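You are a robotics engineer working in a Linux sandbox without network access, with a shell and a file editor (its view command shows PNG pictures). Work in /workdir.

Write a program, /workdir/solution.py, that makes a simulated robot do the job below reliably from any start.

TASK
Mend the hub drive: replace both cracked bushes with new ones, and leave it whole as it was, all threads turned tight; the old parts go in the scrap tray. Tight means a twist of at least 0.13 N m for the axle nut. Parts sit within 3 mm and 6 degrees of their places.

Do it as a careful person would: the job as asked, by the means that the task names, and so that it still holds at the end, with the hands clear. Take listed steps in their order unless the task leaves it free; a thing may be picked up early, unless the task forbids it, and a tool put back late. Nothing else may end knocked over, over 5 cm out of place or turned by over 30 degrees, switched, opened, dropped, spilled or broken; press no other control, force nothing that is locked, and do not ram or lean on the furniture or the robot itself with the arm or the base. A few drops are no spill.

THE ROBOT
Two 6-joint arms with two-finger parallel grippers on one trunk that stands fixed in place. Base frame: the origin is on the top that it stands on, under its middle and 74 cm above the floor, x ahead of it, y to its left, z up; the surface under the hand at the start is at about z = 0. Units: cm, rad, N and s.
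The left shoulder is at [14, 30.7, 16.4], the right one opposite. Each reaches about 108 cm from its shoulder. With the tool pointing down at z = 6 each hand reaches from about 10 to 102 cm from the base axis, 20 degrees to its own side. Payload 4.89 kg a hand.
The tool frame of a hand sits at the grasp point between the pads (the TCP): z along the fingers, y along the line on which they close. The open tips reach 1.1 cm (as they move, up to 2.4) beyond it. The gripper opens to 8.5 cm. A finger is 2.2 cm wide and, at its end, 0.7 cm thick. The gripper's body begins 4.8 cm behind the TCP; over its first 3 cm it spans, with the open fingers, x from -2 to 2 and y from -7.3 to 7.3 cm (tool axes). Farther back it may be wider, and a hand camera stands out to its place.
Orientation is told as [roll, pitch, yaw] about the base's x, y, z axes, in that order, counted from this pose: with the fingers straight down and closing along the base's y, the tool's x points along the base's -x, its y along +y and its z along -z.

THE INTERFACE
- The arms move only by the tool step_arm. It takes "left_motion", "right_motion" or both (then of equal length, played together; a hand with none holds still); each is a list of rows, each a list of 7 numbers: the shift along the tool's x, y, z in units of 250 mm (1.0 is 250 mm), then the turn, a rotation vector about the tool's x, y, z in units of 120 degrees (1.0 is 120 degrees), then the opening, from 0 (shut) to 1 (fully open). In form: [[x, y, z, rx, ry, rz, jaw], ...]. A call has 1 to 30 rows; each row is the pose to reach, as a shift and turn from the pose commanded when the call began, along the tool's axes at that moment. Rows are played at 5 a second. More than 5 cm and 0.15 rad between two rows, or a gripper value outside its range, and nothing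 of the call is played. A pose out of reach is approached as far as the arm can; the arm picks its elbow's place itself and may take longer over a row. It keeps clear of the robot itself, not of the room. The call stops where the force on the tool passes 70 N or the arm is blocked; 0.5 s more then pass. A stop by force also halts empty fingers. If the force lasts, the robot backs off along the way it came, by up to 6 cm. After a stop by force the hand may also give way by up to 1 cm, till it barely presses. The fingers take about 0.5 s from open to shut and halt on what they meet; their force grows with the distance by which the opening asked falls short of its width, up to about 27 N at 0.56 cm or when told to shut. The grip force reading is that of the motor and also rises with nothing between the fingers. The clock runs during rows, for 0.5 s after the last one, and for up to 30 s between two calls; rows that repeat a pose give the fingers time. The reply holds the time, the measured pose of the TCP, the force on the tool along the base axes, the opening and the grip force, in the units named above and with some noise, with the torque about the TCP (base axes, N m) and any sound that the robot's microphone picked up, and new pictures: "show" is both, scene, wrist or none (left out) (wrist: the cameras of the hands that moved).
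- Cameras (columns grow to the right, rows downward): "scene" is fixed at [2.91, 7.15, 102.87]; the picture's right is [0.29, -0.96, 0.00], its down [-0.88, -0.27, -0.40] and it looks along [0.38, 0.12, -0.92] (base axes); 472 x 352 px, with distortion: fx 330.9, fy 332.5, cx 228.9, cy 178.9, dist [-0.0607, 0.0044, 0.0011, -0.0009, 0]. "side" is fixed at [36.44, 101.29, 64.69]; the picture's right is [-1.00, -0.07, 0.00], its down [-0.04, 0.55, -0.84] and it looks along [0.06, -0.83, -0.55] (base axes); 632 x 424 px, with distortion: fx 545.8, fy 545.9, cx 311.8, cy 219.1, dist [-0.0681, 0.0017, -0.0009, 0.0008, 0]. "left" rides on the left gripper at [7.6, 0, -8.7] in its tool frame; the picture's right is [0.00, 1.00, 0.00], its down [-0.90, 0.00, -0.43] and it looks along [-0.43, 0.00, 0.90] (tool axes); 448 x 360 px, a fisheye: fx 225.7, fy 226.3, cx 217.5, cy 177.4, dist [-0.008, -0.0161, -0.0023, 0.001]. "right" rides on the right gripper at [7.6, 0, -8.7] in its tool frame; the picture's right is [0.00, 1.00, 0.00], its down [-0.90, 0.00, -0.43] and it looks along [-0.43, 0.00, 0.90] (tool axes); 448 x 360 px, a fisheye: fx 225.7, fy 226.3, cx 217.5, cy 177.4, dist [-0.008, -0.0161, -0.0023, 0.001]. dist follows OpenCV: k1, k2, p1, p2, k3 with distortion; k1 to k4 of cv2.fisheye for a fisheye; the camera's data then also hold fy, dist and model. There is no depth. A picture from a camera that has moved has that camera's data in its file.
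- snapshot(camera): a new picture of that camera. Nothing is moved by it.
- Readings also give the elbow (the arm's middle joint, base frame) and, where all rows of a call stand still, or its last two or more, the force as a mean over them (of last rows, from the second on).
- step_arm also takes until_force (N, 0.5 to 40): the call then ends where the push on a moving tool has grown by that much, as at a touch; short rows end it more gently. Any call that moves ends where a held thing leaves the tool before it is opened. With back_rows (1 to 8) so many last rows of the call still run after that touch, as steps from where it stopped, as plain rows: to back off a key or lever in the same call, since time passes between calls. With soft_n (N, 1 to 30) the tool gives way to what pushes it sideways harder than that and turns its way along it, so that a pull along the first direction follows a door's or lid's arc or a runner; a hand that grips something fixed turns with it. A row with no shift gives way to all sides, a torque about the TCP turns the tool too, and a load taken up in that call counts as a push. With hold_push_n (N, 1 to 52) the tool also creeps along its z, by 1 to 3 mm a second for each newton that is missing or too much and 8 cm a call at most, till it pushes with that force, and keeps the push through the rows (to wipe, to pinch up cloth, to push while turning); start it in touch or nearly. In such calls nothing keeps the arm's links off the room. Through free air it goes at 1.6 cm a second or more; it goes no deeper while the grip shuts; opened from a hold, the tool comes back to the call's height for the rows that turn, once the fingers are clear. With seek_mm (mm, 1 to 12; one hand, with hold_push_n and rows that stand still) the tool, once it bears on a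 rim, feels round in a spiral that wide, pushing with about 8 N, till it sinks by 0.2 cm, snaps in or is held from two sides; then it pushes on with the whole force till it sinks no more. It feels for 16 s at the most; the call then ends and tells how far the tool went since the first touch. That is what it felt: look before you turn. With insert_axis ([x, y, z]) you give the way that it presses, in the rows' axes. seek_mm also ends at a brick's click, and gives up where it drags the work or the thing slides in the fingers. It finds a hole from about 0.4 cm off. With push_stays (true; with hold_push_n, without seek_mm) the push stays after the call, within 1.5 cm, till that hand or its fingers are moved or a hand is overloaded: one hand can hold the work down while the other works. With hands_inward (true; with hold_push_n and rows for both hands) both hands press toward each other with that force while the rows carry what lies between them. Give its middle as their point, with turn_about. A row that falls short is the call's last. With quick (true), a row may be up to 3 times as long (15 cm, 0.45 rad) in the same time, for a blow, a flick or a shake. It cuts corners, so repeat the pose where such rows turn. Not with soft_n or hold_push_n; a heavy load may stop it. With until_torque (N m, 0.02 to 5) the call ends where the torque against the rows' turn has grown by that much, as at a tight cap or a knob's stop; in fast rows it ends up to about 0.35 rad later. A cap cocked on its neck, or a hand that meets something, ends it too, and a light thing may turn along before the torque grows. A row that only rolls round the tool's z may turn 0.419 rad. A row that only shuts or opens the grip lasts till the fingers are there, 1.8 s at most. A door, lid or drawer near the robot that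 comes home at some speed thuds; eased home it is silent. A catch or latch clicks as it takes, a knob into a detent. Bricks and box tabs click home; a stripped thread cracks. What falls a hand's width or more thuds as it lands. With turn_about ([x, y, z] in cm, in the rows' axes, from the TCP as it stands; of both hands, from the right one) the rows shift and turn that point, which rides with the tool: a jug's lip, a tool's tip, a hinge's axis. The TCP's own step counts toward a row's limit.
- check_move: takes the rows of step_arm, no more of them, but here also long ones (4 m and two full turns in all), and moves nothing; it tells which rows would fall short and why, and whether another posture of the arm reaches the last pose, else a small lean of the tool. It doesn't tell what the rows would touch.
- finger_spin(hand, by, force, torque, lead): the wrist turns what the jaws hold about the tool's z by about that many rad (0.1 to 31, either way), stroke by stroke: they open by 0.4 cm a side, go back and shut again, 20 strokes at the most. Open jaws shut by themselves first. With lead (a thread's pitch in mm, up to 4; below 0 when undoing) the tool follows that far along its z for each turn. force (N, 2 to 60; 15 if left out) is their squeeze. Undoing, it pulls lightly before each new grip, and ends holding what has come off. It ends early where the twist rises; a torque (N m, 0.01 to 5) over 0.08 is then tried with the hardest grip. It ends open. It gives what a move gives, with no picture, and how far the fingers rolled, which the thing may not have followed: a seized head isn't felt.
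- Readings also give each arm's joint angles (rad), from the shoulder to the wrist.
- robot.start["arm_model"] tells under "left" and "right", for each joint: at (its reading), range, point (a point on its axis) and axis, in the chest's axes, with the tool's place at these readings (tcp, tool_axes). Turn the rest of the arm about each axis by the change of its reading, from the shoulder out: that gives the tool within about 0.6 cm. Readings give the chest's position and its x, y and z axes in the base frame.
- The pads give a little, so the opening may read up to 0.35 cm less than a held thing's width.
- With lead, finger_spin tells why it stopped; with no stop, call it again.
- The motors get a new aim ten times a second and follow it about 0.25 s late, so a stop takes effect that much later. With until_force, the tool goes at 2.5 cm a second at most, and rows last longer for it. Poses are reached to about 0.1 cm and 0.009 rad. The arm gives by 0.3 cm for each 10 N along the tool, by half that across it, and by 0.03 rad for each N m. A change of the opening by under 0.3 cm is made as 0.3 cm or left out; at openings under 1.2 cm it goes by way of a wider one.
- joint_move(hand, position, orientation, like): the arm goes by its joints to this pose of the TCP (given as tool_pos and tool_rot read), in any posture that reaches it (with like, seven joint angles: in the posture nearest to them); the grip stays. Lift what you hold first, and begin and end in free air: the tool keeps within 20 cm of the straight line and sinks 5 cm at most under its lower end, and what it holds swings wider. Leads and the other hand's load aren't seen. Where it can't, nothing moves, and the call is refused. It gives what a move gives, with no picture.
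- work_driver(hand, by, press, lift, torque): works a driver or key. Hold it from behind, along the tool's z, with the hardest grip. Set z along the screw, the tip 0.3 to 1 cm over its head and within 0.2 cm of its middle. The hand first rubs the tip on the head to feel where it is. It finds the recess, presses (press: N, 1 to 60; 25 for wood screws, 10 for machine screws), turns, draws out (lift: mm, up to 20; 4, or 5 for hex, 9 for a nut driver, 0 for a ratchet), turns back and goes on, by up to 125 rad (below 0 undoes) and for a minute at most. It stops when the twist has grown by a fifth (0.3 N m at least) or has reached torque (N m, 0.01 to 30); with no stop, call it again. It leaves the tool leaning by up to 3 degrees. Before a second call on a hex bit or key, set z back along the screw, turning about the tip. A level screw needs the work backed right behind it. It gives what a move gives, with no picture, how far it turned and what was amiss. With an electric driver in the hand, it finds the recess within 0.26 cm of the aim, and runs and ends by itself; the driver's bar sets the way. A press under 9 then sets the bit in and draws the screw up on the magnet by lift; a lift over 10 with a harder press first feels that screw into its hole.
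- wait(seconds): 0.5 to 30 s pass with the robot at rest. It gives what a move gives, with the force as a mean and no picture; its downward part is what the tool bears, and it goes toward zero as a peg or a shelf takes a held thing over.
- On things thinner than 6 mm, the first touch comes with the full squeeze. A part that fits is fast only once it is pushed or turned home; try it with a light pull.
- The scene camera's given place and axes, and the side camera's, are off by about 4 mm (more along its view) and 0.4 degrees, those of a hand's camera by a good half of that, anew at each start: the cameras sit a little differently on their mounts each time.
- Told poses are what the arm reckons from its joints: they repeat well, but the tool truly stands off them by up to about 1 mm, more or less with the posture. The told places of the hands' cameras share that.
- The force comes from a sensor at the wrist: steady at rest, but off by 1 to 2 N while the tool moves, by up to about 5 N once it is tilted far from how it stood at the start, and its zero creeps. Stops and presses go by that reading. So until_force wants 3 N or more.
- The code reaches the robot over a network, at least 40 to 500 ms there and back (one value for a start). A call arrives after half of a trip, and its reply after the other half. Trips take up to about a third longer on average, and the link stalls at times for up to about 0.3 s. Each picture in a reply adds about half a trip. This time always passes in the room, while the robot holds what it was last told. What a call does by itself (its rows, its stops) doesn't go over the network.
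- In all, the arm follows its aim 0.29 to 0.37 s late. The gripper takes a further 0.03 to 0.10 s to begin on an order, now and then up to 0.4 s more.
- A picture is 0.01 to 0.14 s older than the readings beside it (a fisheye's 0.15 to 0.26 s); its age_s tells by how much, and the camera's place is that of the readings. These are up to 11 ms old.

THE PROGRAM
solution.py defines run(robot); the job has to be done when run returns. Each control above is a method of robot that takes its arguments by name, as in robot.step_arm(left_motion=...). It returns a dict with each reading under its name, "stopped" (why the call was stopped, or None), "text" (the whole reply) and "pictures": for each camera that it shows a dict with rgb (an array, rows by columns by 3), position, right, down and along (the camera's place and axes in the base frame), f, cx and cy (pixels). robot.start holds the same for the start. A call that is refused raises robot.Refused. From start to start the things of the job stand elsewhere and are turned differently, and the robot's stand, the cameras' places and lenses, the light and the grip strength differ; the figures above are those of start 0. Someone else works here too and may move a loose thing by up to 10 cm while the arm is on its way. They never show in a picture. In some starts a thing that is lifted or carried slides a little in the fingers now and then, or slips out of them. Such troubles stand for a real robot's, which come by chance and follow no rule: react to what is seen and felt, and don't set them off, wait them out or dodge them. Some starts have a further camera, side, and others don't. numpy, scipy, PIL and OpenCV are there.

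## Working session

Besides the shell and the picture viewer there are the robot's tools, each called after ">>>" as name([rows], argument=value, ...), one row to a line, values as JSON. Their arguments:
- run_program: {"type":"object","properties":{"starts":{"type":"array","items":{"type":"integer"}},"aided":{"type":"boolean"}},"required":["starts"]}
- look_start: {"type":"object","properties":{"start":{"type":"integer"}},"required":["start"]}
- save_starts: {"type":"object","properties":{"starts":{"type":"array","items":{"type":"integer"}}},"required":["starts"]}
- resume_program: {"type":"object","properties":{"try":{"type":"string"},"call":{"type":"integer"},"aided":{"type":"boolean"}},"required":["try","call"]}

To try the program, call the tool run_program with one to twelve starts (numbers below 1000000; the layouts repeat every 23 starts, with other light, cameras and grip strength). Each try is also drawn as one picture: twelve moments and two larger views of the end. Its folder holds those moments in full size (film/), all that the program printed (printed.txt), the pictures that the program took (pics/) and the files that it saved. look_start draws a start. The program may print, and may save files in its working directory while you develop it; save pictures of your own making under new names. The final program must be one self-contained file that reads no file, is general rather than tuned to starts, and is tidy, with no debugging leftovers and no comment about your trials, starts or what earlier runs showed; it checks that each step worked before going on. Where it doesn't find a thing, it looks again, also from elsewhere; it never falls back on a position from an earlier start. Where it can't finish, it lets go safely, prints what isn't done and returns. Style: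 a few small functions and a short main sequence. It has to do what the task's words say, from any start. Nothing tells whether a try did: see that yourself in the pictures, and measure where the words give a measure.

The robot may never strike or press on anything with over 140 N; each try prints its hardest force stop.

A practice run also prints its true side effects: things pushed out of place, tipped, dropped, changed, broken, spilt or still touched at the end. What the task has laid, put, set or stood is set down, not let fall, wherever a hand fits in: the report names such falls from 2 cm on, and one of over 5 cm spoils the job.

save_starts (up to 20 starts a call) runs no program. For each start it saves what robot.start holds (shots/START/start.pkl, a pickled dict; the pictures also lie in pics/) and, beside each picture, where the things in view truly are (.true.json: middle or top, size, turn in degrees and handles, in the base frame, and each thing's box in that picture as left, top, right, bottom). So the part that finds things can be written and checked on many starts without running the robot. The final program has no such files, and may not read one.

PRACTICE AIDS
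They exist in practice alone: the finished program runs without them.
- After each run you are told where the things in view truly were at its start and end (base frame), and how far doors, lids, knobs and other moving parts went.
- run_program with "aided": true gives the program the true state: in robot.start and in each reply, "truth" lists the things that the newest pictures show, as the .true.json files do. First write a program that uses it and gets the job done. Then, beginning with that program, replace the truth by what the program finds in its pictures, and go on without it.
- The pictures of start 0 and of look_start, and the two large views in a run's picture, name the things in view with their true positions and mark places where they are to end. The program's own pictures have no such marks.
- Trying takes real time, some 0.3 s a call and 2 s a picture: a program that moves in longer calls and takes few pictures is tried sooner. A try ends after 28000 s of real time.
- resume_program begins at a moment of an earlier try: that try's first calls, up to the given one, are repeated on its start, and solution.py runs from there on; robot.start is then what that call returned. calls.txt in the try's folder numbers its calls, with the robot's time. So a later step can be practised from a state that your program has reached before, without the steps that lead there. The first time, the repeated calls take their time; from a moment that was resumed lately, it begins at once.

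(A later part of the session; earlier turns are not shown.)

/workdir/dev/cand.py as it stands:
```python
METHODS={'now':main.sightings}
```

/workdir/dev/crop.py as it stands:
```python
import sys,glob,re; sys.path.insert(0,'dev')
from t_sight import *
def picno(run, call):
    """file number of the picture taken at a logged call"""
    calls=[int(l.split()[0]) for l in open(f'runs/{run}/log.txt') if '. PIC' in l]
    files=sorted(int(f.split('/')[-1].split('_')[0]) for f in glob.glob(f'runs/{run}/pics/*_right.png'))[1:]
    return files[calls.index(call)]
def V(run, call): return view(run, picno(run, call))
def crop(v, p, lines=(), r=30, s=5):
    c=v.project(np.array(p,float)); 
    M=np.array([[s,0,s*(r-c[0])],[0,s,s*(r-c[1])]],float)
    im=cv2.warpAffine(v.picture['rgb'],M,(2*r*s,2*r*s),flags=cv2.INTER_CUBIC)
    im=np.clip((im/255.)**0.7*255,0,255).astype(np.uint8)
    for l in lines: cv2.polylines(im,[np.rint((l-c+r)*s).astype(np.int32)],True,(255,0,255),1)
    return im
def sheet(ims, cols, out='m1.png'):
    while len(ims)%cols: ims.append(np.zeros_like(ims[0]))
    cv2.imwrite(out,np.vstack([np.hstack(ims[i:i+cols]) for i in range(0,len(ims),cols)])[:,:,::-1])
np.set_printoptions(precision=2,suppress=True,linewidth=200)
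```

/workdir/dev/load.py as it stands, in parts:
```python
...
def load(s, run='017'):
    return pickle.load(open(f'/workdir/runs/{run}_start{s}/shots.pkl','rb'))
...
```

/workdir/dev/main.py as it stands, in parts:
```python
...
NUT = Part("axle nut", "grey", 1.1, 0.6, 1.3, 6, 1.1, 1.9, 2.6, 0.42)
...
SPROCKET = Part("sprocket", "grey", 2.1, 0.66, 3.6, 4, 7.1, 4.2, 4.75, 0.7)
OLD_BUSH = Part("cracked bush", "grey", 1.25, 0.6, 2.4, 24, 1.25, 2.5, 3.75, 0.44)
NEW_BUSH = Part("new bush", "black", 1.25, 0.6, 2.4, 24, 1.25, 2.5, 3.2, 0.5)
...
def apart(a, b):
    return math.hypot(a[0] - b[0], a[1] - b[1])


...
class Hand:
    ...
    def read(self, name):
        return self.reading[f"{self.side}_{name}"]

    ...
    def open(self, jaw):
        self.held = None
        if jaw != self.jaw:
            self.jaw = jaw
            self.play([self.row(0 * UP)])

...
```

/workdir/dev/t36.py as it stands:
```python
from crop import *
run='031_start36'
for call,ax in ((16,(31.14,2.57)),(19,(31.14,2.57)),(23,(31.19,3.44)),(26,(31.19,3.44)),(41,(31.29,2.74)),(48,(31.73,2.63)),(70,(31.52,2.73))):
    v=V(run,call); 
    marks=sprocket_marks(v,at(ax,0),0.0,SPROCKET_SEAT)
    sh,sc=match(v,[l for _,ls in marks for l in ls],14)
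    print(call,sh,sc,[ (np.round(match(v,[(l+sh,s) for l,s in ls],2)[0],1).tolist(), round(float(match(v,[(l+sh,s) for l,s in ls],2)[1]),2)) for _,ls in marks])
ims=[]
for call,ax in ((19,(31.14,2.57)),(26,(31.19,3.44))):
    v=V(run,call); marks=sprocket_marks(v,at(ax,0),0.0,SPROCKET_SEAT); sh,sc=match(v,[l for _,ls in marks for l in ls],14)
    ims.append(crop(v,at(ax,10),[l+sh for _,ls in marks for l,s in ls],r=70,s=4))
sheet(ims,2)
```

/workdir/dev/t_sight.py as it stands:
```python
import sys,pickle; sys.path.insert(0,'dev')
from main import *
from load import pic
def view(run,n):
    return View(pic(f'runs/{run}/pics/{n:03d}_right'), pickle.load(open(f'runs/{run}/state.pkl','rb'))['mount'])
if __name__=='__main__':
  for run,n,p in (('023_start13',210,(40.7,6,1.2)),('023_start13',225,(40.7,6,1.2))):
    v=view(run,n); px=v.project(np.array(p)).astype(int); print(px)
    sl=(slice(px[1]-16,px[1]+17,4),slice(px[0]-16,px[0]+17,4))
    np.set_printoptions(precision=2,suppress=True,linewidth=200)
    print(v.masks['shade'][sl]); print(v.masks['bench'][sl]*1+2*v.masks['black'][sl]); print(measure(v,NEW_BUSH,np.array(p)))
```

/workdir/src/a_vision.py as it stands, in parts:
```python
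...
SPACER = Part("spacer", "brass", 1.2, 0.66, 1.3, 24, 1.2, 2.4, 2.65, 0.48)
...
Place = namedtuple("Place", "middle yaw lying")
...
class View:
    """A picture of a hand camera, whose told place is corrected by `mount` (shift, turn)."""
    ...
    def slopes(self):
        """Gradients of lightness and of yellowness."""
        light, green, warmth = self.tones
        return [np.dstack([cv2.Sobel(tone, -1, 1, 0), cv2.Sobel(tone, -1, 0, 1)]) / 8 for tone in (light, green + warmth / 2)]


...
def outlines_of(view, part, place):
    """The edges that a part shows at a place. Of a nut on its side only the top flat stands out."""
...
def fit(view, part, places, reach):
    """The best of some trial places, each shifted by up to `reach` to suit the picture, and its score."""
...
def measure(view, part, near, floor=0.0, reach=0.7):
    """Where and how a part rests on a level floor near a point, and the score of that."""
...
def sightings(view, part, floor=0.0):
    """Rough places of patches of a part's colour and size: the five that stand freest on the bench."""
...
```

View /workdir/m1.png

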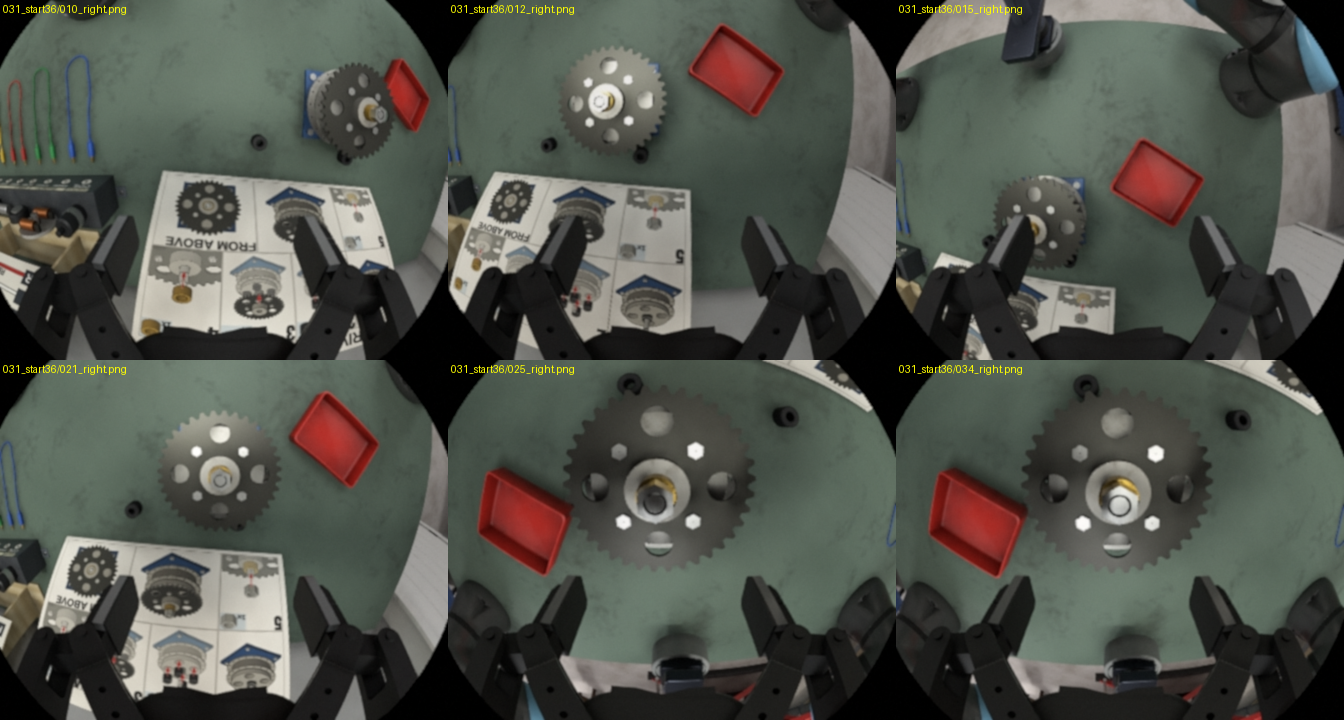

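```bash
cd /workdir; echo $PYTHONPATH; python dev/t36.py
```

```text
16 [2.48 0.68] 0.9245101117535561 [([0.3, 0.5], 0.96), ([0.7, -0.6], 0.97), ([-0.7, -0.7], 0.92), ([-0.8, 0.5], 0.96), ([0.0, 0.2], 0.92)]
19 [-8.84 -8.  ] 0.5680118155273263 [([-1.2, -0.5], 0.91), ([-0.4, 2.8], 0.92), ([2.8, 2.8], 0.89), ([2.8, -1.0], 0.9), ([-2.8, 0.8], 0.52)]
23 [-5.68  0.32] 0.9202553531399544 [([0.7, 0.5], 0.96), ([0.8, -0.8], 0.96), ([-0.5, -0.5], 0.92), ([-0.3, 0.5], 0.97), ([-0.2, 0.2], 0.92)]
26 [ 5.   -6.84] 0.6151156819920535 [([-2.0, -1.0], 0.89), ([-2.5, 2.8], 0.91), ([1.0, 2.8], 0.93), ([1.8, -0.3], 0.94), ([0.7, -0.3], 0.54)]
41 [-6.16 -5.48] 0.5670829161123605 [([-1.2, -0.7], 0.86), ([-0.7, 2.8], 0.9), ([2.8, 2.8], 0.92), ([2.8, -1.0], 0.89), ([-2.0, -0.2], 0.49)]
48 [-7.16  1.68] 0.684174274561651 [([-1.3, -1.5], 0.88), ([-0.7, 1.3], 0.94), ([2.2, 1.3], 0.94), ([2.2, -1.8], 0.93), ([0.0, 0.0], 0.62)]
70 [-5.84 -1.32] 0.6491155577935298 [([-1.2, -1.3], 0.83), ([-0.5, 2.0], 0.93), ([2.3, 2.0], 0.93), ([2.3, -1.5], 0.91), ([0.0, -0.2], 0.58)]
```

View /workdir/m1.png

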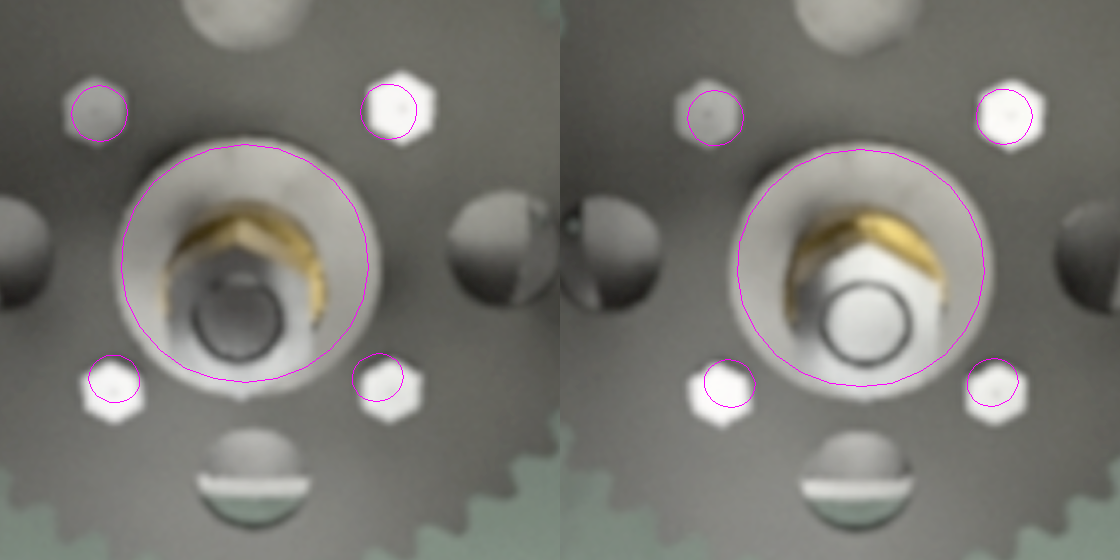

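```bash
cd /workdir; python - <<'EOF'
import pickle,glob,numpy as np,re
np.set_printoptions(precision=2,suppress=True,linewidth=200)
seen={}
for f in sorted(glob.glob('runs/0[23]*_start*/state.pkl')):
    s=int(re.search(r'start(\d+)',f).group(1)); seen[s]=pickle.load(open(f,'rb'))['mount']
M=np.array([m for m in seen.values() if abs(m).sum()>0])
print(len(M)); print('std',M[:,:3].std(0),np.degrees(M[:,3:].std(0))); print('min',M[:,:3].min(0),np.degrees(M[:,3:].min(0)));print('max',M[:,:3].max(0),np.degrees(M[:,3:].max(0)))
EOF
grep -n "fit_spacer\|slip\|left the tool\|Lost" runs/031_start45/log.txt | head -20
```

```text
34
std [0.14 0.14 0.24] [0.18 0.13 0.07]
min [-0.22 -0.26 -0.33] [-0.42 -0.17 -0.12]
max [0.37 0.39 0.57] [0.27 0.46 0.18]
107:  79   167    . r [42.46, -2.93, 17.5] [0.0, -0.004, -0.068] F [-0.1, -0.1, -0.1] Tz 0.01 gap 0.0  STOP stopped in row 6 (right hand): the held thing left the tool; the commanded pose is now the measured one heard=thud
417: 240   463  > fit_spacer
571: 337   687     ! fetch Lost no spacer is to be found where it can be taken up
572: 337   687    ! bring Lost no spacer is to be found where it can be taken up
573: 337   687   ! fit_part Lost no spacer is to be found where it can be taken up
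574: 337   687  ! fit_spacer Lost no spacer is to be found where it can be taken up
575: 337   687 ! build_drive Lost no spacer is to be found where it can be taken up
```

```bash
cd /workdir; awk '/> fit_spacer/{f=1} f' runs/031_start45/log.txt | grep -v '\. r \[' | cut -c1-170 | head -90
```

```text
 240   463  > fit_spacer
 240   463   > fit_part spacer [31.48  8.    0.  ] 13.85 11.30 fn fn
 240   463    > bring spacer [31.48  8.    0.  ] 13.85 fn
 240   463     > fetch spacer
 240   463      > pick spacer Pl([43.25  5.    0.65],0.96,False)
 240   463       > look_down spacer Pl([43.25  5.    0.65],0.96,False)
 240   463        > best_pose [Po([43.25  5.    2.65],-4.01,0),Po([42.83  5.5   2.77],-4.01,0.30),Po([43.67  4.5   2.77],-4.01,-0.30),Po([43.25  5.    2.65],-3.75,0),Po([
 241   463        < best_pose Po([43.25  5.    2.65],2.79,0)
 245   470        . PIC 245
 245   470        > seen spacer [view] [43.25  5.    0.65]
 245   470        < seen []
 245   470      < pick False
 245   470      > survey [0. 0. 0.]
 249   479       . PIC 249
 251   482       . PIC 251
 253   484       . PIC 253
 255   486       . PIC 255
 255   486       < tray_in [[28.02 23.08  0.  ],[0.14 0.99 0.  ]]
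 255   486       < tray_in [[28.   23.11  0.  ],[0.14 0.99 0.  ]]
 255   486      > seen spacer [view,view,view,view] [43.25  5.    0.65]
 255   486      < seen [Pl([43.1   4.74  1.2 ],0.26,True)]
 255   486      > pick spacer Pl([43.1   4.74  1.2 ],0.26,True)
 255   486       > look_down spacer Pl([43.1   4.74  1.2 ],0.26,True)
 255   486        > best_pose [Po([43.1   4.74  3.2 ],-4.71,0),Po([43.1   5.39  3.32],-4.71,0.30),Po([43.1   4.08  3.32],-4.71,-0.30),Po([43.1   4.74  3.2 ],-4.45,0),Po([
 256   486        < best_pose Po([43.1   4.74  3.2 ],2.88,0)
 260   495        . PIC 260
 260   495        > seen spacer [view] [43.1   4.74  1.2 ]
 260   495        < seen []
 260   495      < pick False
 260   495      > rummage spacer [31.48  8.    0.  ] 9.85
 265   506       . PIC 265
 267   510       . PIC 267
 269   515       . PIC 269
 269   515      < rummage []
 269   515      > rummage spacer [28.   23.11  0.  ] 0.40
 272   531       . PIC 272
 274   536       . PIC 274
 276   540       . PIC 276
 276   540      < rummage []
 276   540      > survey [-5. -5.  0.]
 280   555       . PIC 280
 282   558       . PIC 282
 284   560       . PIC 284
 286   562       . PIC 286
 286   562       < tray_in [[27.98 22.93  0.  ],[0.13 0.99 0.  ]]
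 286   562       < tray_in [[28.02 22.98  0.  ],[0.15 0.99 0.  ]]
 286   562      > seen spacer [view,view,view,view] [43.25  5.    0.65]
 286   562      < seen [Pl([43.1  4.6  1.2],2.22,True)]
 286   562      > pick spacer Pl([43.1  4.6  1.2],2.22,True)
 286   562       > look_down spacer Pl([43.1  4.6  1.2],2.22,True)
 286   562        > best_pose [Po([43.1  4.6  3.2],-2.75,0),Po([42.49  4.36  3.32],-2.75,0.30),Po([43.71  4.85  3.32],-2.75,-0.30),Po([43.1  4.6  3.2],-2.49,0),Po([42.58 
 287   562        < best_pose Po([43.1  4.6  3.2],2.74,0)
 290   570        . PIC 290
 290   570        > seen spacer [view] [43.1  4.6  1.2]
 290   570        < seen []
 290   570      < pick False
 290   570      > rummage spacer [31.48  8.    0.  ] 9.85
 295   581       . PIC 295
 297   585       . PIC 297
 299   590       . PIC 299
 299   590      < rummage []
 299   590      > rummage spacer [28.02 22.98  0.  ] 0.40
 302   604       . PIC 302
 304   608       . PIC 304
 306   613       . PIC 306
 306   613      < rummage []
 306   613      > survey [ 4. 14.  0.]
 310   628       . PIC 310
 312   630       . PIC 312
 314   632       . PIC 314
 316   635       . PIC 316
 316   635       < tray_in [[27.94 22.79  0.  ],[0.14 0.99 0.  ]]
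 316   635       < tray_in [[28.05 23.12  0.  ],[0.14 0.99 0.  ]]
 316   635       < tray_in [[27.99 23.06  0.  ],[0.14 0.99 0.  ]]
 316   635       < tray_in [[27.85 22.98  0.  ],[0.16 0.99 0.  ]]
 316   635      > seen spacer [view,view,view,view] [43.25  5.    0.65]
 316   635      < seen [Pl([43.19  5.28  1.2 ],1.80,True)]
 316   635      > pick spacer Pl([43.19  5.28  1.2 ],1.80,True)
 316   635       > look_down spacer Pl([43.19  5.28  1.2 ],1.80,True)
 316   635        > best_pose [Po([43.19  5.28  3.2 ],-3.17,0),Po([42.53  5.3   3.32],-3.17,0.30),Po([43.84  5.26  3.32],-3.17,-0.30),Po([43.19  5.28  3.2 ],-2.91,0),Po([
 317   635        < best_pose Po([43.19  5.28  3.2 ],2.85,0)
 321   643        . PIC 321
 321   643        > seen spacer [view] [43.19  5.28  1.2 ]
 321   643        < seen []
 321   643      < pick False
 321   643      > rummage spacer [31.48  8.    0.  ] 9.85
 326   655       . PIC 326
 328   659       . PIC 328
 330   664       . PIC 330
 330   664      < rummage []
```

```bash
cd /workdir; cat > dev/t45.py <<'EOF'
from crop import *
run='031_start45'
p=np.array([43.3,5.0,0.65]); ims=[]
for call in (245,260,290,321,249,251,253,255):
    v=V(run,call); pl,sc=measure(v,SPACER,p,0,0.48); st=fit(v,SPACER,[Place(p,0,False)],0.5)
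    print(call,pl,round(float(sc),2),'standing',round(float(st[1]),2),'sight',sightings(v,SPACER))
    ims.append(crop(v,p,[l for l,_ in outlines_of(v,SPACER,pl)],r=30,s=5))
sheet(ims,4)
EOF
python dev/t45.py
```

```text
245 Place(middle=array([43.7 ,  4.84,  1.2 ]), yaw=np.float64(2.8600000000000003), lying=True) 0.66 standing 0.63 sight [array([43.  ,  5.  ,  0.65])]
260 Place(middle=array([43.73,  4.92,  1.2 ]), yaw=np.float64(3.02), lying=True) 0.66 standing 0.62 sight [array([43.  ,  5.  ,  0.65])]
290 Place(middle=array([43.71,  4.93,  1.2 ]), yaw=np.float64(0.0), lying=True) 0.67 standing 0.66 sight [array([43.25,  5.  ,  0.65])]
321 Place(middle=array([43.7 ,  4.82,  1.2 ]), yaw=np.float64(2.8800000000000003), lying=True) 0.66 standing 0.62 sight [array([43.  ,  5.  ,  0.65])]
249 Place(middle=array([43.1 ,  4.76,  1.2 ]), yaw=np.float64(0.24000000000000002), lying=True) 0.84 standing 0.83 sight [array([43.5 ,  5.25,  0.65])]
251 Place(middle=array([43.33,  4.99,  0.65]), yaw=0.0, lying=False) 0.83 standing 0.83 sight [array([43.5 ,  5.  ,  0.65])]
253 Place(middle=array([43.6 ,  4.97,  1.2 ]), yaw=np.float64(0.4), lying=True) 0.51 standing 0.44 sight [array([44.25,  4.75,  0.65])]
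255 Place(middle=array([43.02,  4.86,  1.2 ]), yaw=np.float64(2.9000000000000004), lying=True) 0.83 standing 0.83 sight [array([43.5 ,  5.  ,  0.65])]
```

View /workdir/m1.png

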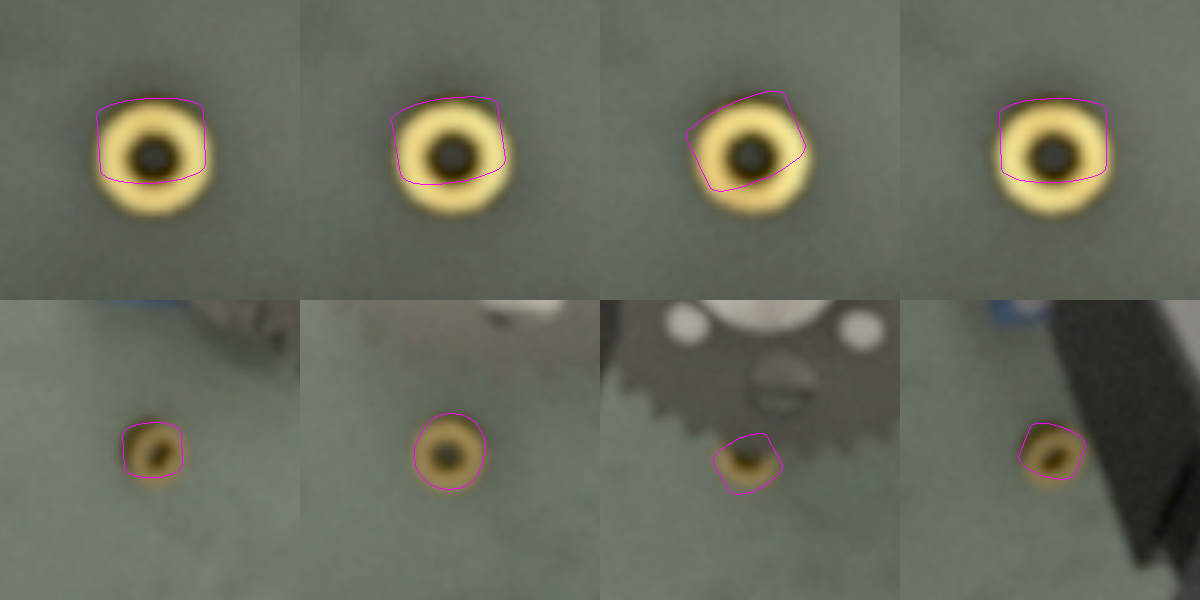

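```bash
cd /workdir; ls dev; cat dev/evset.py; cat dev/mkset.py 2>/dev/null; cat dev/load.py
```

```text
base.py
build.sh
cal.py
cal2.py
cal3.py
calls.sh
cand.py
cls.py
crop.py
dbg.py
ed.py
ev.pkl
evset.py
exp14.py
h_awk.py
h_lie.py
load.py
main.py
mkset.py
mont.py
moved.py
ms.pkl
pk.pkl
pr.sh
set.pkl
stat_in.py
t1.py
t2.py
t3.py
t36.py
t4.py
t45.py
t_sight.py
t_vis.py
vis0.py
import sys,time; sys.path.insert(0,'dev')
from crop import *
import main, collections, multiprocessing as mp
exec(open('dev/cand.py').read())
data=pickle.load(open('dev/set.pkl','rb'))[::int(sys.argv[1])]
N={'axle nut':NUT,'axle spacer':SPACER,'new bush':NEW_BUSH,'cracked bush':OLD_BUSH,'chain sprocket':SPROCKET}
def one(item):
    run,n,z,cur=item; v=view(run,n); out=[]
    for name,part in N.items():
        T=[np.array(p) for (k,p) in cur if k==name and p[2]<2.5]
        for meth,fn in METHODS.items():
            pts=fn(v,part); res=[measure(v,part,p,reach=0.4*part.reach) for p in pts]
            res=[pl for pl,s in res if s>SURE]
            out.append((name,meth,len(T),sum(any(apart(t,pl.middle)<0.6 for pl in res) for t in T),len(pts),
               [(run,n,pl) for pl in res if all(apart(t,pl.middle)>2.5 for t in T)],
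               [(run,n,t) for t in T if not any(apart(t,pl.middle)<0.6 for pl in res)]))
    return out
if __name__=='__main__':
    cv2.setNumThreads(1)
    R=sum(mp.Pool(2).map(one,data,8),[])
    pickle.dump(R,open('dev/ev.pkl','wb'))
    for name in N:
        for meth in METHODS:
            r=[x for x in R if x[:2]==(name,meth)]
            print(f'{name:15s}{meth:6s} true',sum(x[2] for x in r),'hit',sum(x[3] for x in r),'cands',sum(x[4] for x in r),'false',sum(len(x[5]) for x in r))
import sys; sys.path.insert(0,'dev')
from crop import *
data=[]
for d in sorted(glob.glob('runs/02[036789]_start*')):
    run=d[5:]; cur={}; L=open(d+'/log.txt').read().split('\n'); holding=False
    files=sorted(int(f.split('/')[-1].split('_')[0]) for f in glob.glob(f'{d}/pics/*_right.png'))[1:]
    k=-1; allpos={}
    for i,l in enumerate(L):
        if '> take_hold' in l:
            p=np.array(re.search(r'\[(.*?)\]',l)[1].split(),float)
            cur={key:v for key,v in cur.items() if apart(key[1],p)>2}
        if '. PIC' in l:
            k+=1; j=i+1
            while ' TRUE ' in L[j]:
                m=re.search(r'TRUE ([a-z ]+) \(([-\d.]+), ([-\d.]+), ([-\d.]+)\) ([-\d.]+) (\d+)',L[j]); j+=1
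                p=tuple(map(float,m.groups()[1:4]))
                if 'bush' not in m[1]: cur={key:v for key,v in cur.items() if key[0]!=m[1]}
                cur={key:v for key,v in cur.items() if apart(key[1],p)>1.5 or key[0]!=m[1]}
                if p[2]<2.5 or m[1]=='chain sprocket': cur[(m[1],p)]=int(m[6])
            z=[x for x in L[:i] if ' . r [' in x][-1]; z=float(z.split('[')[1].split(']')[0].split(',')[2])
            if z>25 or (run[:3]>='027' and z>16): data.append((run,files[k],z,dict(cur)))
print(len(data)); pickle.dump(data,open('dev/set.pkl','wb'))
import pickle, glob, numpy as np
STARTS=[0,1,2,5,6,8,9,13,14,17,18,21]
def load(s, run='017'):
    return pickle.load(open(f'/workdir/runs/{run}_start{s}/shots.pkl','rb'))
import json
from PIL import Image
def pic(path):
    j=json.load(open(path+'.json'))
    j={k:(np.array(v) if isinstance(v,list) else v) for k,v in j.items()}
    j['rgb']=np.array(Image.open(path+'.png').convert('RGB'))
    return j
```

```bash
cd /workdir; cat > dev/t_cam.py <<'EOF'
from crop import *
seen={}
for d in sorted(glob.glob('runs/0[23]*_start*')):
    if glob.glob(d+'/state.pkl') and len(glob.glob(d+'/pics/*_right.png'))>5: seen[int(d.split('start')[1])]=d[5:]
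for s,run in sorted(seen.items()):
    files=sorted(int(f.split('/')[-1].split('_')[0]) for f in glob.glob(f'runs/{run}/pics/*_right.png'))[1:]
    v=view(run,files[1]); L,G,W=v.tones; m=v.masks
    b=ndimage.binary_erosion(m['bench'],iterations=4); r=ndimage.binary_erosion(m['red'],iterations=2)
    sl=np.linalg.norm(v.slopes[0],axis=2); sy=np.linalg.norm(v.slopes[1],axis=2)
    print(s,run,'bench',np.array([np.median(t[b]) for t in (L,G,W)]),'tray',np.array([np.median(t[r]) if r.any() else 0 for t in (L,G,W)]),'noise %.4f %.4f'%(np.median(sl[b]),np.median(sy[b])),'p99 %.2f %.2f'%(np.quantile(sl[30:300,60:-60],0.98),np.quantile(sy[30:300,60:-60],0.98)))
EOF
python dev/t_cam.py
```

```text
0 026_start0 bench [ 4.59  0.15 -0.24] tray [ 4.25 -0.47  0.92] noise 0.0055 0.0016 p99 0.27 0.03
1 023_start1 bench [4.43 0.14 0.  ] tray [ 4.52 -0.38  0.89] noise 0.0074 0.0030 p99 0.30 0.04
2 027_start2 bench [4.32 0.14 0.01] tray [ 4.06 -0.45  1.14] noise 0.0071 0.0031 p99 0.30 0.04
3 028_start3 bench [ 4.28  0.12 -0.  ] tray [ 4.01 -0.48  1.13] noise 0.0088 0.0042 p99 0.28 0.04
4 029_start4 bench [4.53 0.12 0.02] tray [ 4.17 -0.47  1.16] noise 0.0092 0.0044 p99 0.28 0.04
5 028_start5 bench [ 4.27  0.11 -0.02] tray [ 4.45 -0.35  0.74] noise 0.0074 0.0031 p99 0.31 0.04
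6 026_start6 bench [4.26 0.12 0.06] tray [ 3.99 -0.45  1.11] noise 0.0093 0.0051 p99 0.26 0.03
7 027_start7 bench [ 4.36  0.11 -0.  ] tray [ 4.16 -0.46  1.04] noise 0.0055 0.0022 p99 0.27 0.03
8 030_start8 bench [4.39 0.1  0.04] tray [ 4.22 -0.46  1.08] noise 0.0067 0.0028 p99 0.25 0.04
9 028_start9 bench [4.27 0.11 0.03] tray [ 4.38 -0.37  0.82] noise 0.0077 0.0035 p99 0.32 0.03
10 030_start10 bench [4.13 0.13 0.07] tray [ 3.77 -0.5   1.28] noise 0.0086 0.0044 p99 0.29 0.04
11 029_start11 bench [4.37 0.12 0.1 ] tray [ 4.32 -0.44  1.14] noise 0.0079 0.0039 p99 0.27 0.03
12 028_start12 bench [4.11 0.1  0.01] tray [ 4.16 -0.41  0.91] noise 0.0107 0.0059 p99 0.28 0.04
13 026_start13 bench [4.3  0.13 0.03] tray [ 4.22 -0.44  1.09] noise 0.0074 0.0033 p99 0.31 0.04
14 030_start14 bench [4.23 0.1  0.08] tray [ 3.9  -0.5   1.23] noise 0.0072 0.0034 p99 0.27 0.03
15 029_start15 bench [4.44 0.12 0.05] tray [ 4.42 -0.44  1.05] noise 0.0087 0.0044 p99 0.28 0.04
16 030_start16 bench [4.29 0.09 0.05] tray [ 4.19 -0.44  1.01] noise 0.0058 0.0022 p99 0.32 0.04
17 029_start17 bench [4.32 0.11 0.08] tray [ 4.36 -0.39  0.98] noise 0.0061 0.0020 p99 0.31 0.03
18 030_start18 bench [4.18 0.14 0.14] tray [ 4.33 -0.36  0.98] noise 0.0098 0.0053 p99 0.30 0.04
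19 030_start19 bench [ 4.31  0.09 -0.14] tray [ 4.1  -0.49  0.93] noise 0.0062 0.0024 p99 0.26 0.03
20 026_start20 bench [4.17 0.13 0.1 ] tray [ 4.09 -0.43  1.15] noise 0.0114 0.0068 p99 0.27 0.04
21 026_start21 bench [4.4  0.14 0.04] tray [ 4.21 -0.43  1.09] noise 0.0060 0.0022 p99 0.27 0.04
22 026_start22 bench [4.4  0.11 0.03] tray [ 4.32 -0.45  1.06] noise 0.0053 0.0019 p99 0.29 0.03
23 031_start23 bench [4.45 0.11 0.01] tray [ 4.13 -0.5   1.18] noise 0.0057 0.0018 p99 0.27 0.03
29 031_start29 bench [ 4.34  0.12 -0.12] tray [ 4.09 -0.45  0.93] noise 0.0058 0.0019 p99 0.27 0.03
34 031_start34 bench [4.34 0.1  0.03] tray [ 4.31 -0.45  1.06] noise 0.0081 0.0039 p99 0.27 0.03
36 031_start36 bench [ 4.41  0.13 -0.02] tray [ 4.34 -0.45  1.05] noise 0.0055 0.0017 p99 0.25 0.04
40 031_start40 bench [4.74 0.12 0.07] tray [ 4.81 -0.37  0.95] noise 0.0062 0.0019 p99 0.26 0.03
43 031_start43 bench [4.41 0.11 0.05] tray [ 4.33 -0.45  1.09] noise 0.0074 0.0037 p99 0.24 0.03
44 031_start44 bench [4.53 0.1  0.08] tray [ 4.36 -0.47  1.1 ] noise 0.0059 0.0022 p99 0.25 0.03
45 031_start45 bench [4.41 0.13 0.06] tray [ 4.28 -0.43  1.08] noise 0.0056 0.0023 p99 0.24 0.03
47 031_start47 bench [4.28 0.12 0.13] tray [ 4.42 -0.37  0.99] noise 0.0078 0.0037 p99 0.31 0.04
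55 031_start55 bench [4.35 0.11 0.05] tray [ 4.51 -0.37  0.87] noise 0.0084 0.0041 p99 0.32 0.04
60 031_start60 bench [4.61 0.12 0.12] tray [ 4.28 -0.48  1.27] noise 0.0059 0.0019 p99 0.29 0.03
63 031_start63 bench [4.49 0.11 0.04] tray [ 4.62 -0.38  0.92] noise 0.0075 0.0032 p99 0.29 0.03
```

```bash
cd /workdir; cat > dev/mkpicks.py <<'EOF'
from crop import *
# every successful pick: the look from above, the close look, the place that was taken
N={'axle nut':NUT,'spacer':SPACER,'new bush':NEW_BUSH,'cracked bush':OLD_BUSH,'sprocket':SPROCKET}
data=[]
for d in sorted(glob.glob('runs/0[2-9]*_start*')):
    run=d[5:]
    if run[:3]<'023' or not glob.glob(d+'/log.txt'): continue
    L=open(d+'/log.txt').read().split('\n')
    files=sorted(int(f.split('/')[-1].split('_')[0]) for f in glob.glob(f'{d}/pics/*_right.png'))[1:]
    calls=[int(l.split()[0]) for l in L if '. PIC' in l]
    if len(calls)!=len(files): continue
    pics=[]
    for i,l in enumerate(L):
        if '. PIC' in l: pics.append(files[calls.index(int(l.split()[0]))])
        m=re.search(r'> take_hold ([a-z ]+) Pl\(\[(.*?)\],([-\d.]+),(\w+)\)',l)
        if m and any('fit ' in x for x in L[i-5:i]) and any('< take_hold True' in x for x in L[i:i+3]):
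            data.append((run,m[1],pics[-2],pics[-1],np.array(m[2].split(),float),float(m[3]),m[4]=='True'))
for c in (245,260,290,321): data.append(('031_start45','spacer',picno('031_start45',c),picno('031_start45',c),np.array([43.3,5.0,0.65]),0.0,False))
pickle.dump(data,open('dev/picks.pkl','wb')); print(len(data))
EOF
python dev/mkpicks.py
cat > dev/evpicks.py <<'EOF'
from crop import *
import main, multiprocessing as mp
N={'axle nut':NUT,'spacer':SPACER,'new bush':NEW_BUSH,'cracked bush':OLD_BUSH,'sprocket':SPROCKET}
data=pickle.load(open('dev/picks.pkl','rb'))
only=sys.argv[1:]
def one(it):
    run,name,a,b,p,yaw,lying=it; part=N[name]
    floor=p[2]-(part.width if lying else part.height)/2
    pl,s=measure(view(run,a),part,p+(0.15,-0.1,0),floor,0.4*part.reach)
    c,s2=fit(view(run,b),part,[Place(p,yaw,lying)],0.5)
    return run,name,a,lying,pl.lying,s,s2,apart(pl.middle,p),apart(c.middle,p),floor
if __name__=='__main__':
    cv2.setNumThreads(1)
    R=mp.Pool(2).map(one,[d for d in data if not only or d[1] in only],4)
    for name in N:
        for ly in (False,True):
            r=[x for x in R if x[1]==name and x[3]==ly]
            if r:
                A=np.array([x[5:9] for x in r]); q=(0,.05,.25,.5,1)
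                print(f'{name:13s} lying={ly!s:5} n={len(r):3d} wrong={sum(x[3]!=x[4] for x in r)} above',np.quantile(A[:,0],q),'close',np.quantile(A[:,1],q),'err',np.quantile(A[:,2],(.5,.95,1)),np.quantile(A[:,3],(.5,.95,1)))
    for x in sorted(R,key=lambda x:x[5])[:8]: print(x[:5],np.array(x[5:]))
EOF
time python dev/evpicks.py
```

```text
539
axle nut      lying=False n=138 wrong=0 above [0.75 0.8  0.89 0.93 1.  ] close [0.52 0.71 0.81 0.85 0.99] err [0.07 0.13 0.19] [0.   0.02 0.02]
axle nut      lying=True  n= 10 wrong=0 above [0.85 0.85 0.91 0.96 0.98] close [0.5  0.58 0.79 0.92 0.99] err [0.04 0.11 0.11] [0.01 0.01 0.01]
spacer        lying=False n=138 wrong=4 above [0.66 0.76 0.87 0.89 0.94] close [0.62 0.81 0.87 0.89 0.96] err [0.06 0.2  0.46] [0.   0.03 0.17]
spacer        lying=True  n=  7 wrong=0 above [0.87 0.87 0.87 0.87 0.89] close [0.85 0.85 0.86 0.87 0.91] err [0.06 0.09 0.09] [0.01 0.01 0.02]
new bush      lying=False n=193 wrong=0 above [0.81 0.88 0.92 0.94 0.98] close [0.54 0.82 0.92 0.95 0.99] err [0.04 0.11 0.26] [0.   0.02 0.02]
new bush      lying=True  n= 25 wrong=0 above [0.7  0.7  0.75 0.88 0.96] close [0.57 0.67 0.85 0.9  0.95] err [0.05 0.1  0.31] [0.   0.02 0.12]
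sprocket      lying=False n= 28 wrong=0 above [0.97 0.97 0.97 0.98 0.99] close [0.91 0.91 0.93 0.94 0.97] err [0.04 0.09 0.1 ] [0.   0.01 0.02]
('031_start45', 'spacer', 302, False, True) [0.66 0.62 0.45 0.15 0.  ]
('031_start45', 'spacer', 368, False, True) [0.66 0.62 0.43 0.17 0.  ]
('031_start45', 'spacer', 286, False, True) [0.66 0.63 0.46 0.1  0.  ]
('031_start45', 'spacer', 335, False, True) [0.67 0.66 0.42 0.07 0.  ]
('027_start7', 'new bush', 157, True, True) [0.7  0.57 0.31 0.12 0.  ]
('027_start7', 'new bush', 508, True, True) [0.7  0.91 0.03 0.02 0.  ]
('027_start12', 'new bush', 205, True, True) [0.71 0.64 0.1  0.   0.  ]
('027_start2', 'new bush', 148, True, True) [0.71 0.92 0.04 0.   0.  ]
real	0m16.397s
user	0m29.777s
sys	0m1.639s
```

```bash
cd /workdir; cat dev/cand.py; cat > dev/variant.py <<'EOF'
import os, main
from functools import cached_property
KY=float(os.environ.get('KY',1)); KL=float(os.environ.get('KL',1)); BORE=int(os.environ.get('BORE',0))
_sl=main.View.slopes.func
def slopes(self):
    a,b=_sl(self); return [a*KL,b*KY]
cp=cached_property(slopes); cp.__set_name__(main.View,'slopes'); main.View.slopes=cp
_ol=main.outlines_of
def ol(view,part,place):
    r=_ol(view,part,place)
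    if BORE and part is main.SPACER:
        r=r+_ol(view,part._replace(colour='black'),place)[1:]
    return r
main.outlines_of=ol
EOF
sed -i 's/^import main, multiprocessing as mp/import main, variant, multiprocessing as mp/' dev/evpicks.py; sed -i 's/^import main, collections/import main, variant, collections/' dev/evset.py
for v in "KY=2" "KY=3" "KY=2 BORE=1"; do echo $v; env $v python dev/evpicks.py spacer | head -5; done; for v in "KL=1.6"; do echo $v; env $v python dev/evpicks.py "axle nut" "new bush" sprocket; done
```

```text
METHODS={'now':main.sightings}
KY=2
spacer        lying=False n=138 wrong=0 above [0.85 0.95 0.99 0.99 1.  ] close [0.79 0.95 0.99 0.99 1.  ] err [0.07 0.19 0.34] [0.01 0.04 0.16]
spacer        lying=True  n=  7 wrong=0 above [0.99 0.99 0.99 0.99 0.99] close [0.97 0.97 0.98 0.98 0.99] err [0.05 0.09 0.11] [0.02 0.09 0.12]
('031_start45', 'spacer', 302, False, False) [0.85 0.85 0.13 0.14 0.  ]
('031_start45', 'spacer', 368, False, False) [0.85 0.85 0.13 0.12 0.  ]
('031_start45', 'spacer', 286, False, False) [0.87 0.87 0.15 0.16 0.  ]
KY=3
spacer        lying=False n=138 wrong=0 above [0.94 0.99 1.   1.   1.  ] close [0.81 0.99 1.   1.   1.  ] err [0.07 0.19 0.34] [0.01 0.06 0.16]
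spacer        lying=True  n=  7 wrong=0 above [1. 1. 1. 1. 1.] close [0.99 0.99 1.   1.   1.  ] err [0.05 0.09 0.11] [0.05 0.12 0.15]
('031_start45', 'spacer', 302, False, False) [0.94 0.95 0.13 0.14 0.  ]
('031_start45', 'spacer', 368, False, False) [0.94 0.94 0.12 0.11 0.  ]
('031_start45', 'spacer', 286, False, False) [0.95 0.95 0.17 0.16 0.  ]
KY=2 BORE=1
spacer        lying=False n=138 wrong=29 above [0.58 0.69 0.76 0.87 0.97] close [0.47 0.67 0.74 0.78 0.96] err [0.26 0.47 0.58] [0.12 0.22 0.35]
spacer        lying=True  n=  7 wrong=0 above [0.66 0.66 0.67 0.68 0.78] close [0.65 0.68 0.75 0.76 0.87] err [0.22 0.3  0.31] [0.09 0.13 0.13]
('031_start45', 'spacer', 368, False, True) [0.58 0.5  0.33 0.35 0.  ]
('031_start45', 'spacer', 286, False, True) [0.59 0.5  0.35 0.31 0.  ]
('031_start45', 'spacer', 335, False, True) [0.62 0.47 0.31 0.31 0.  ]
KL=1.6
axle nut      lying=False n=138 wrong=0 above [0.89 0.92 0.96 0.98 1.  ] close [0.61 0.81 0.88 0.9  1.  ] err [0.08 0.14 0.19] [0.01 0.04 0.13]
axle nut      lying=True  n= 10 wrong=0 above [0.96 0.96 0.98 1.   1.  ] close [0.64 0.73 0.92 0.97 1.  ] err [0.04 0.11 0.12] [0.02 0.02 0.02]
new bush      lying=False n=193 wrong=0 above [0.88 0.94 0.98 0.99 1.  ] close [0.59 0.89 0.98 0.99 1.  ] err [0.05 0.12 0.27] [0.01 0.03 0.1 ]
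new bush      lying=True  n= 25 wrong=0 above [0.75 0.77 0.81 0.95 0.99] close [0.68 0.78 0.93 0.97 0.99] err [0.09 0.22 0.33] [0.02 0.04 0.2 ]
sprocket      lying=False n= 28 wrong=0 above [1. 1. 1. 1. 1.] close [0.96 0.96 0.97 0.98 0.99] err [0.04 0.09 0.1 ] [0.01 0.03 0.03]
('027_start7', 'new bush', 508, True, True) [0.75 0.98 0.21 0.02 0.  ]
('027_start2', 'new bush', 148, True, True) [0.77 0.98 0.1  0.   0.  ]
('027_start5', 'new bush', 478, True, True) [0.78 0.84 0.22 0.04 0.  ]
('027_start7', 'new bush', 157, True, True) [0.78 0.68 0.33 0.2  0.  ]
('027_start12', 'new bush', 205, True, True) [0.8  0.76 0.12 0.02 0.  ]
('027_start2', 'new bush', 481, True, True) [0.81 0.97 0.12 0.   0.  ]
('028_start3', 'new bush', 156, True, True) [0.81 0.97 0.14 0.02 0.  ]
('027_start12', 'new bush', 397, True, True) [0.87 0.9  0.09 0.03 0.  ]
```

```bash
cd /workdir; (echo base; python dev/evset.py 5; echo new; KY=1.8 KL=1.25 python dev/evset.py 5) 2>&1
```

```text
base
axle nut       now    true 216 hit 152 cands 1285 false 75
axle spacer    now    true 232 hit 158 cands 185 false 0
new bush       now    true 551 hit 418 cands 836 false 5
cracked bush   now    true 53 hit 35 cands 1251 false 90
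chain sprocket now    true 87 hit 73 cands 930 false 0
new
axle nut       now    true 216 hit 156 cands 1285 false 114
axle spacer    now    true 232 hit 167 cands 185 false 0
new bush       now    true 551 hit 427 cands 836 false 20
cracked bush   now    true 53 hit 36 cands 1251 false 138
chain sprocket now    true 87 hit 73 cands 930 false 0
```

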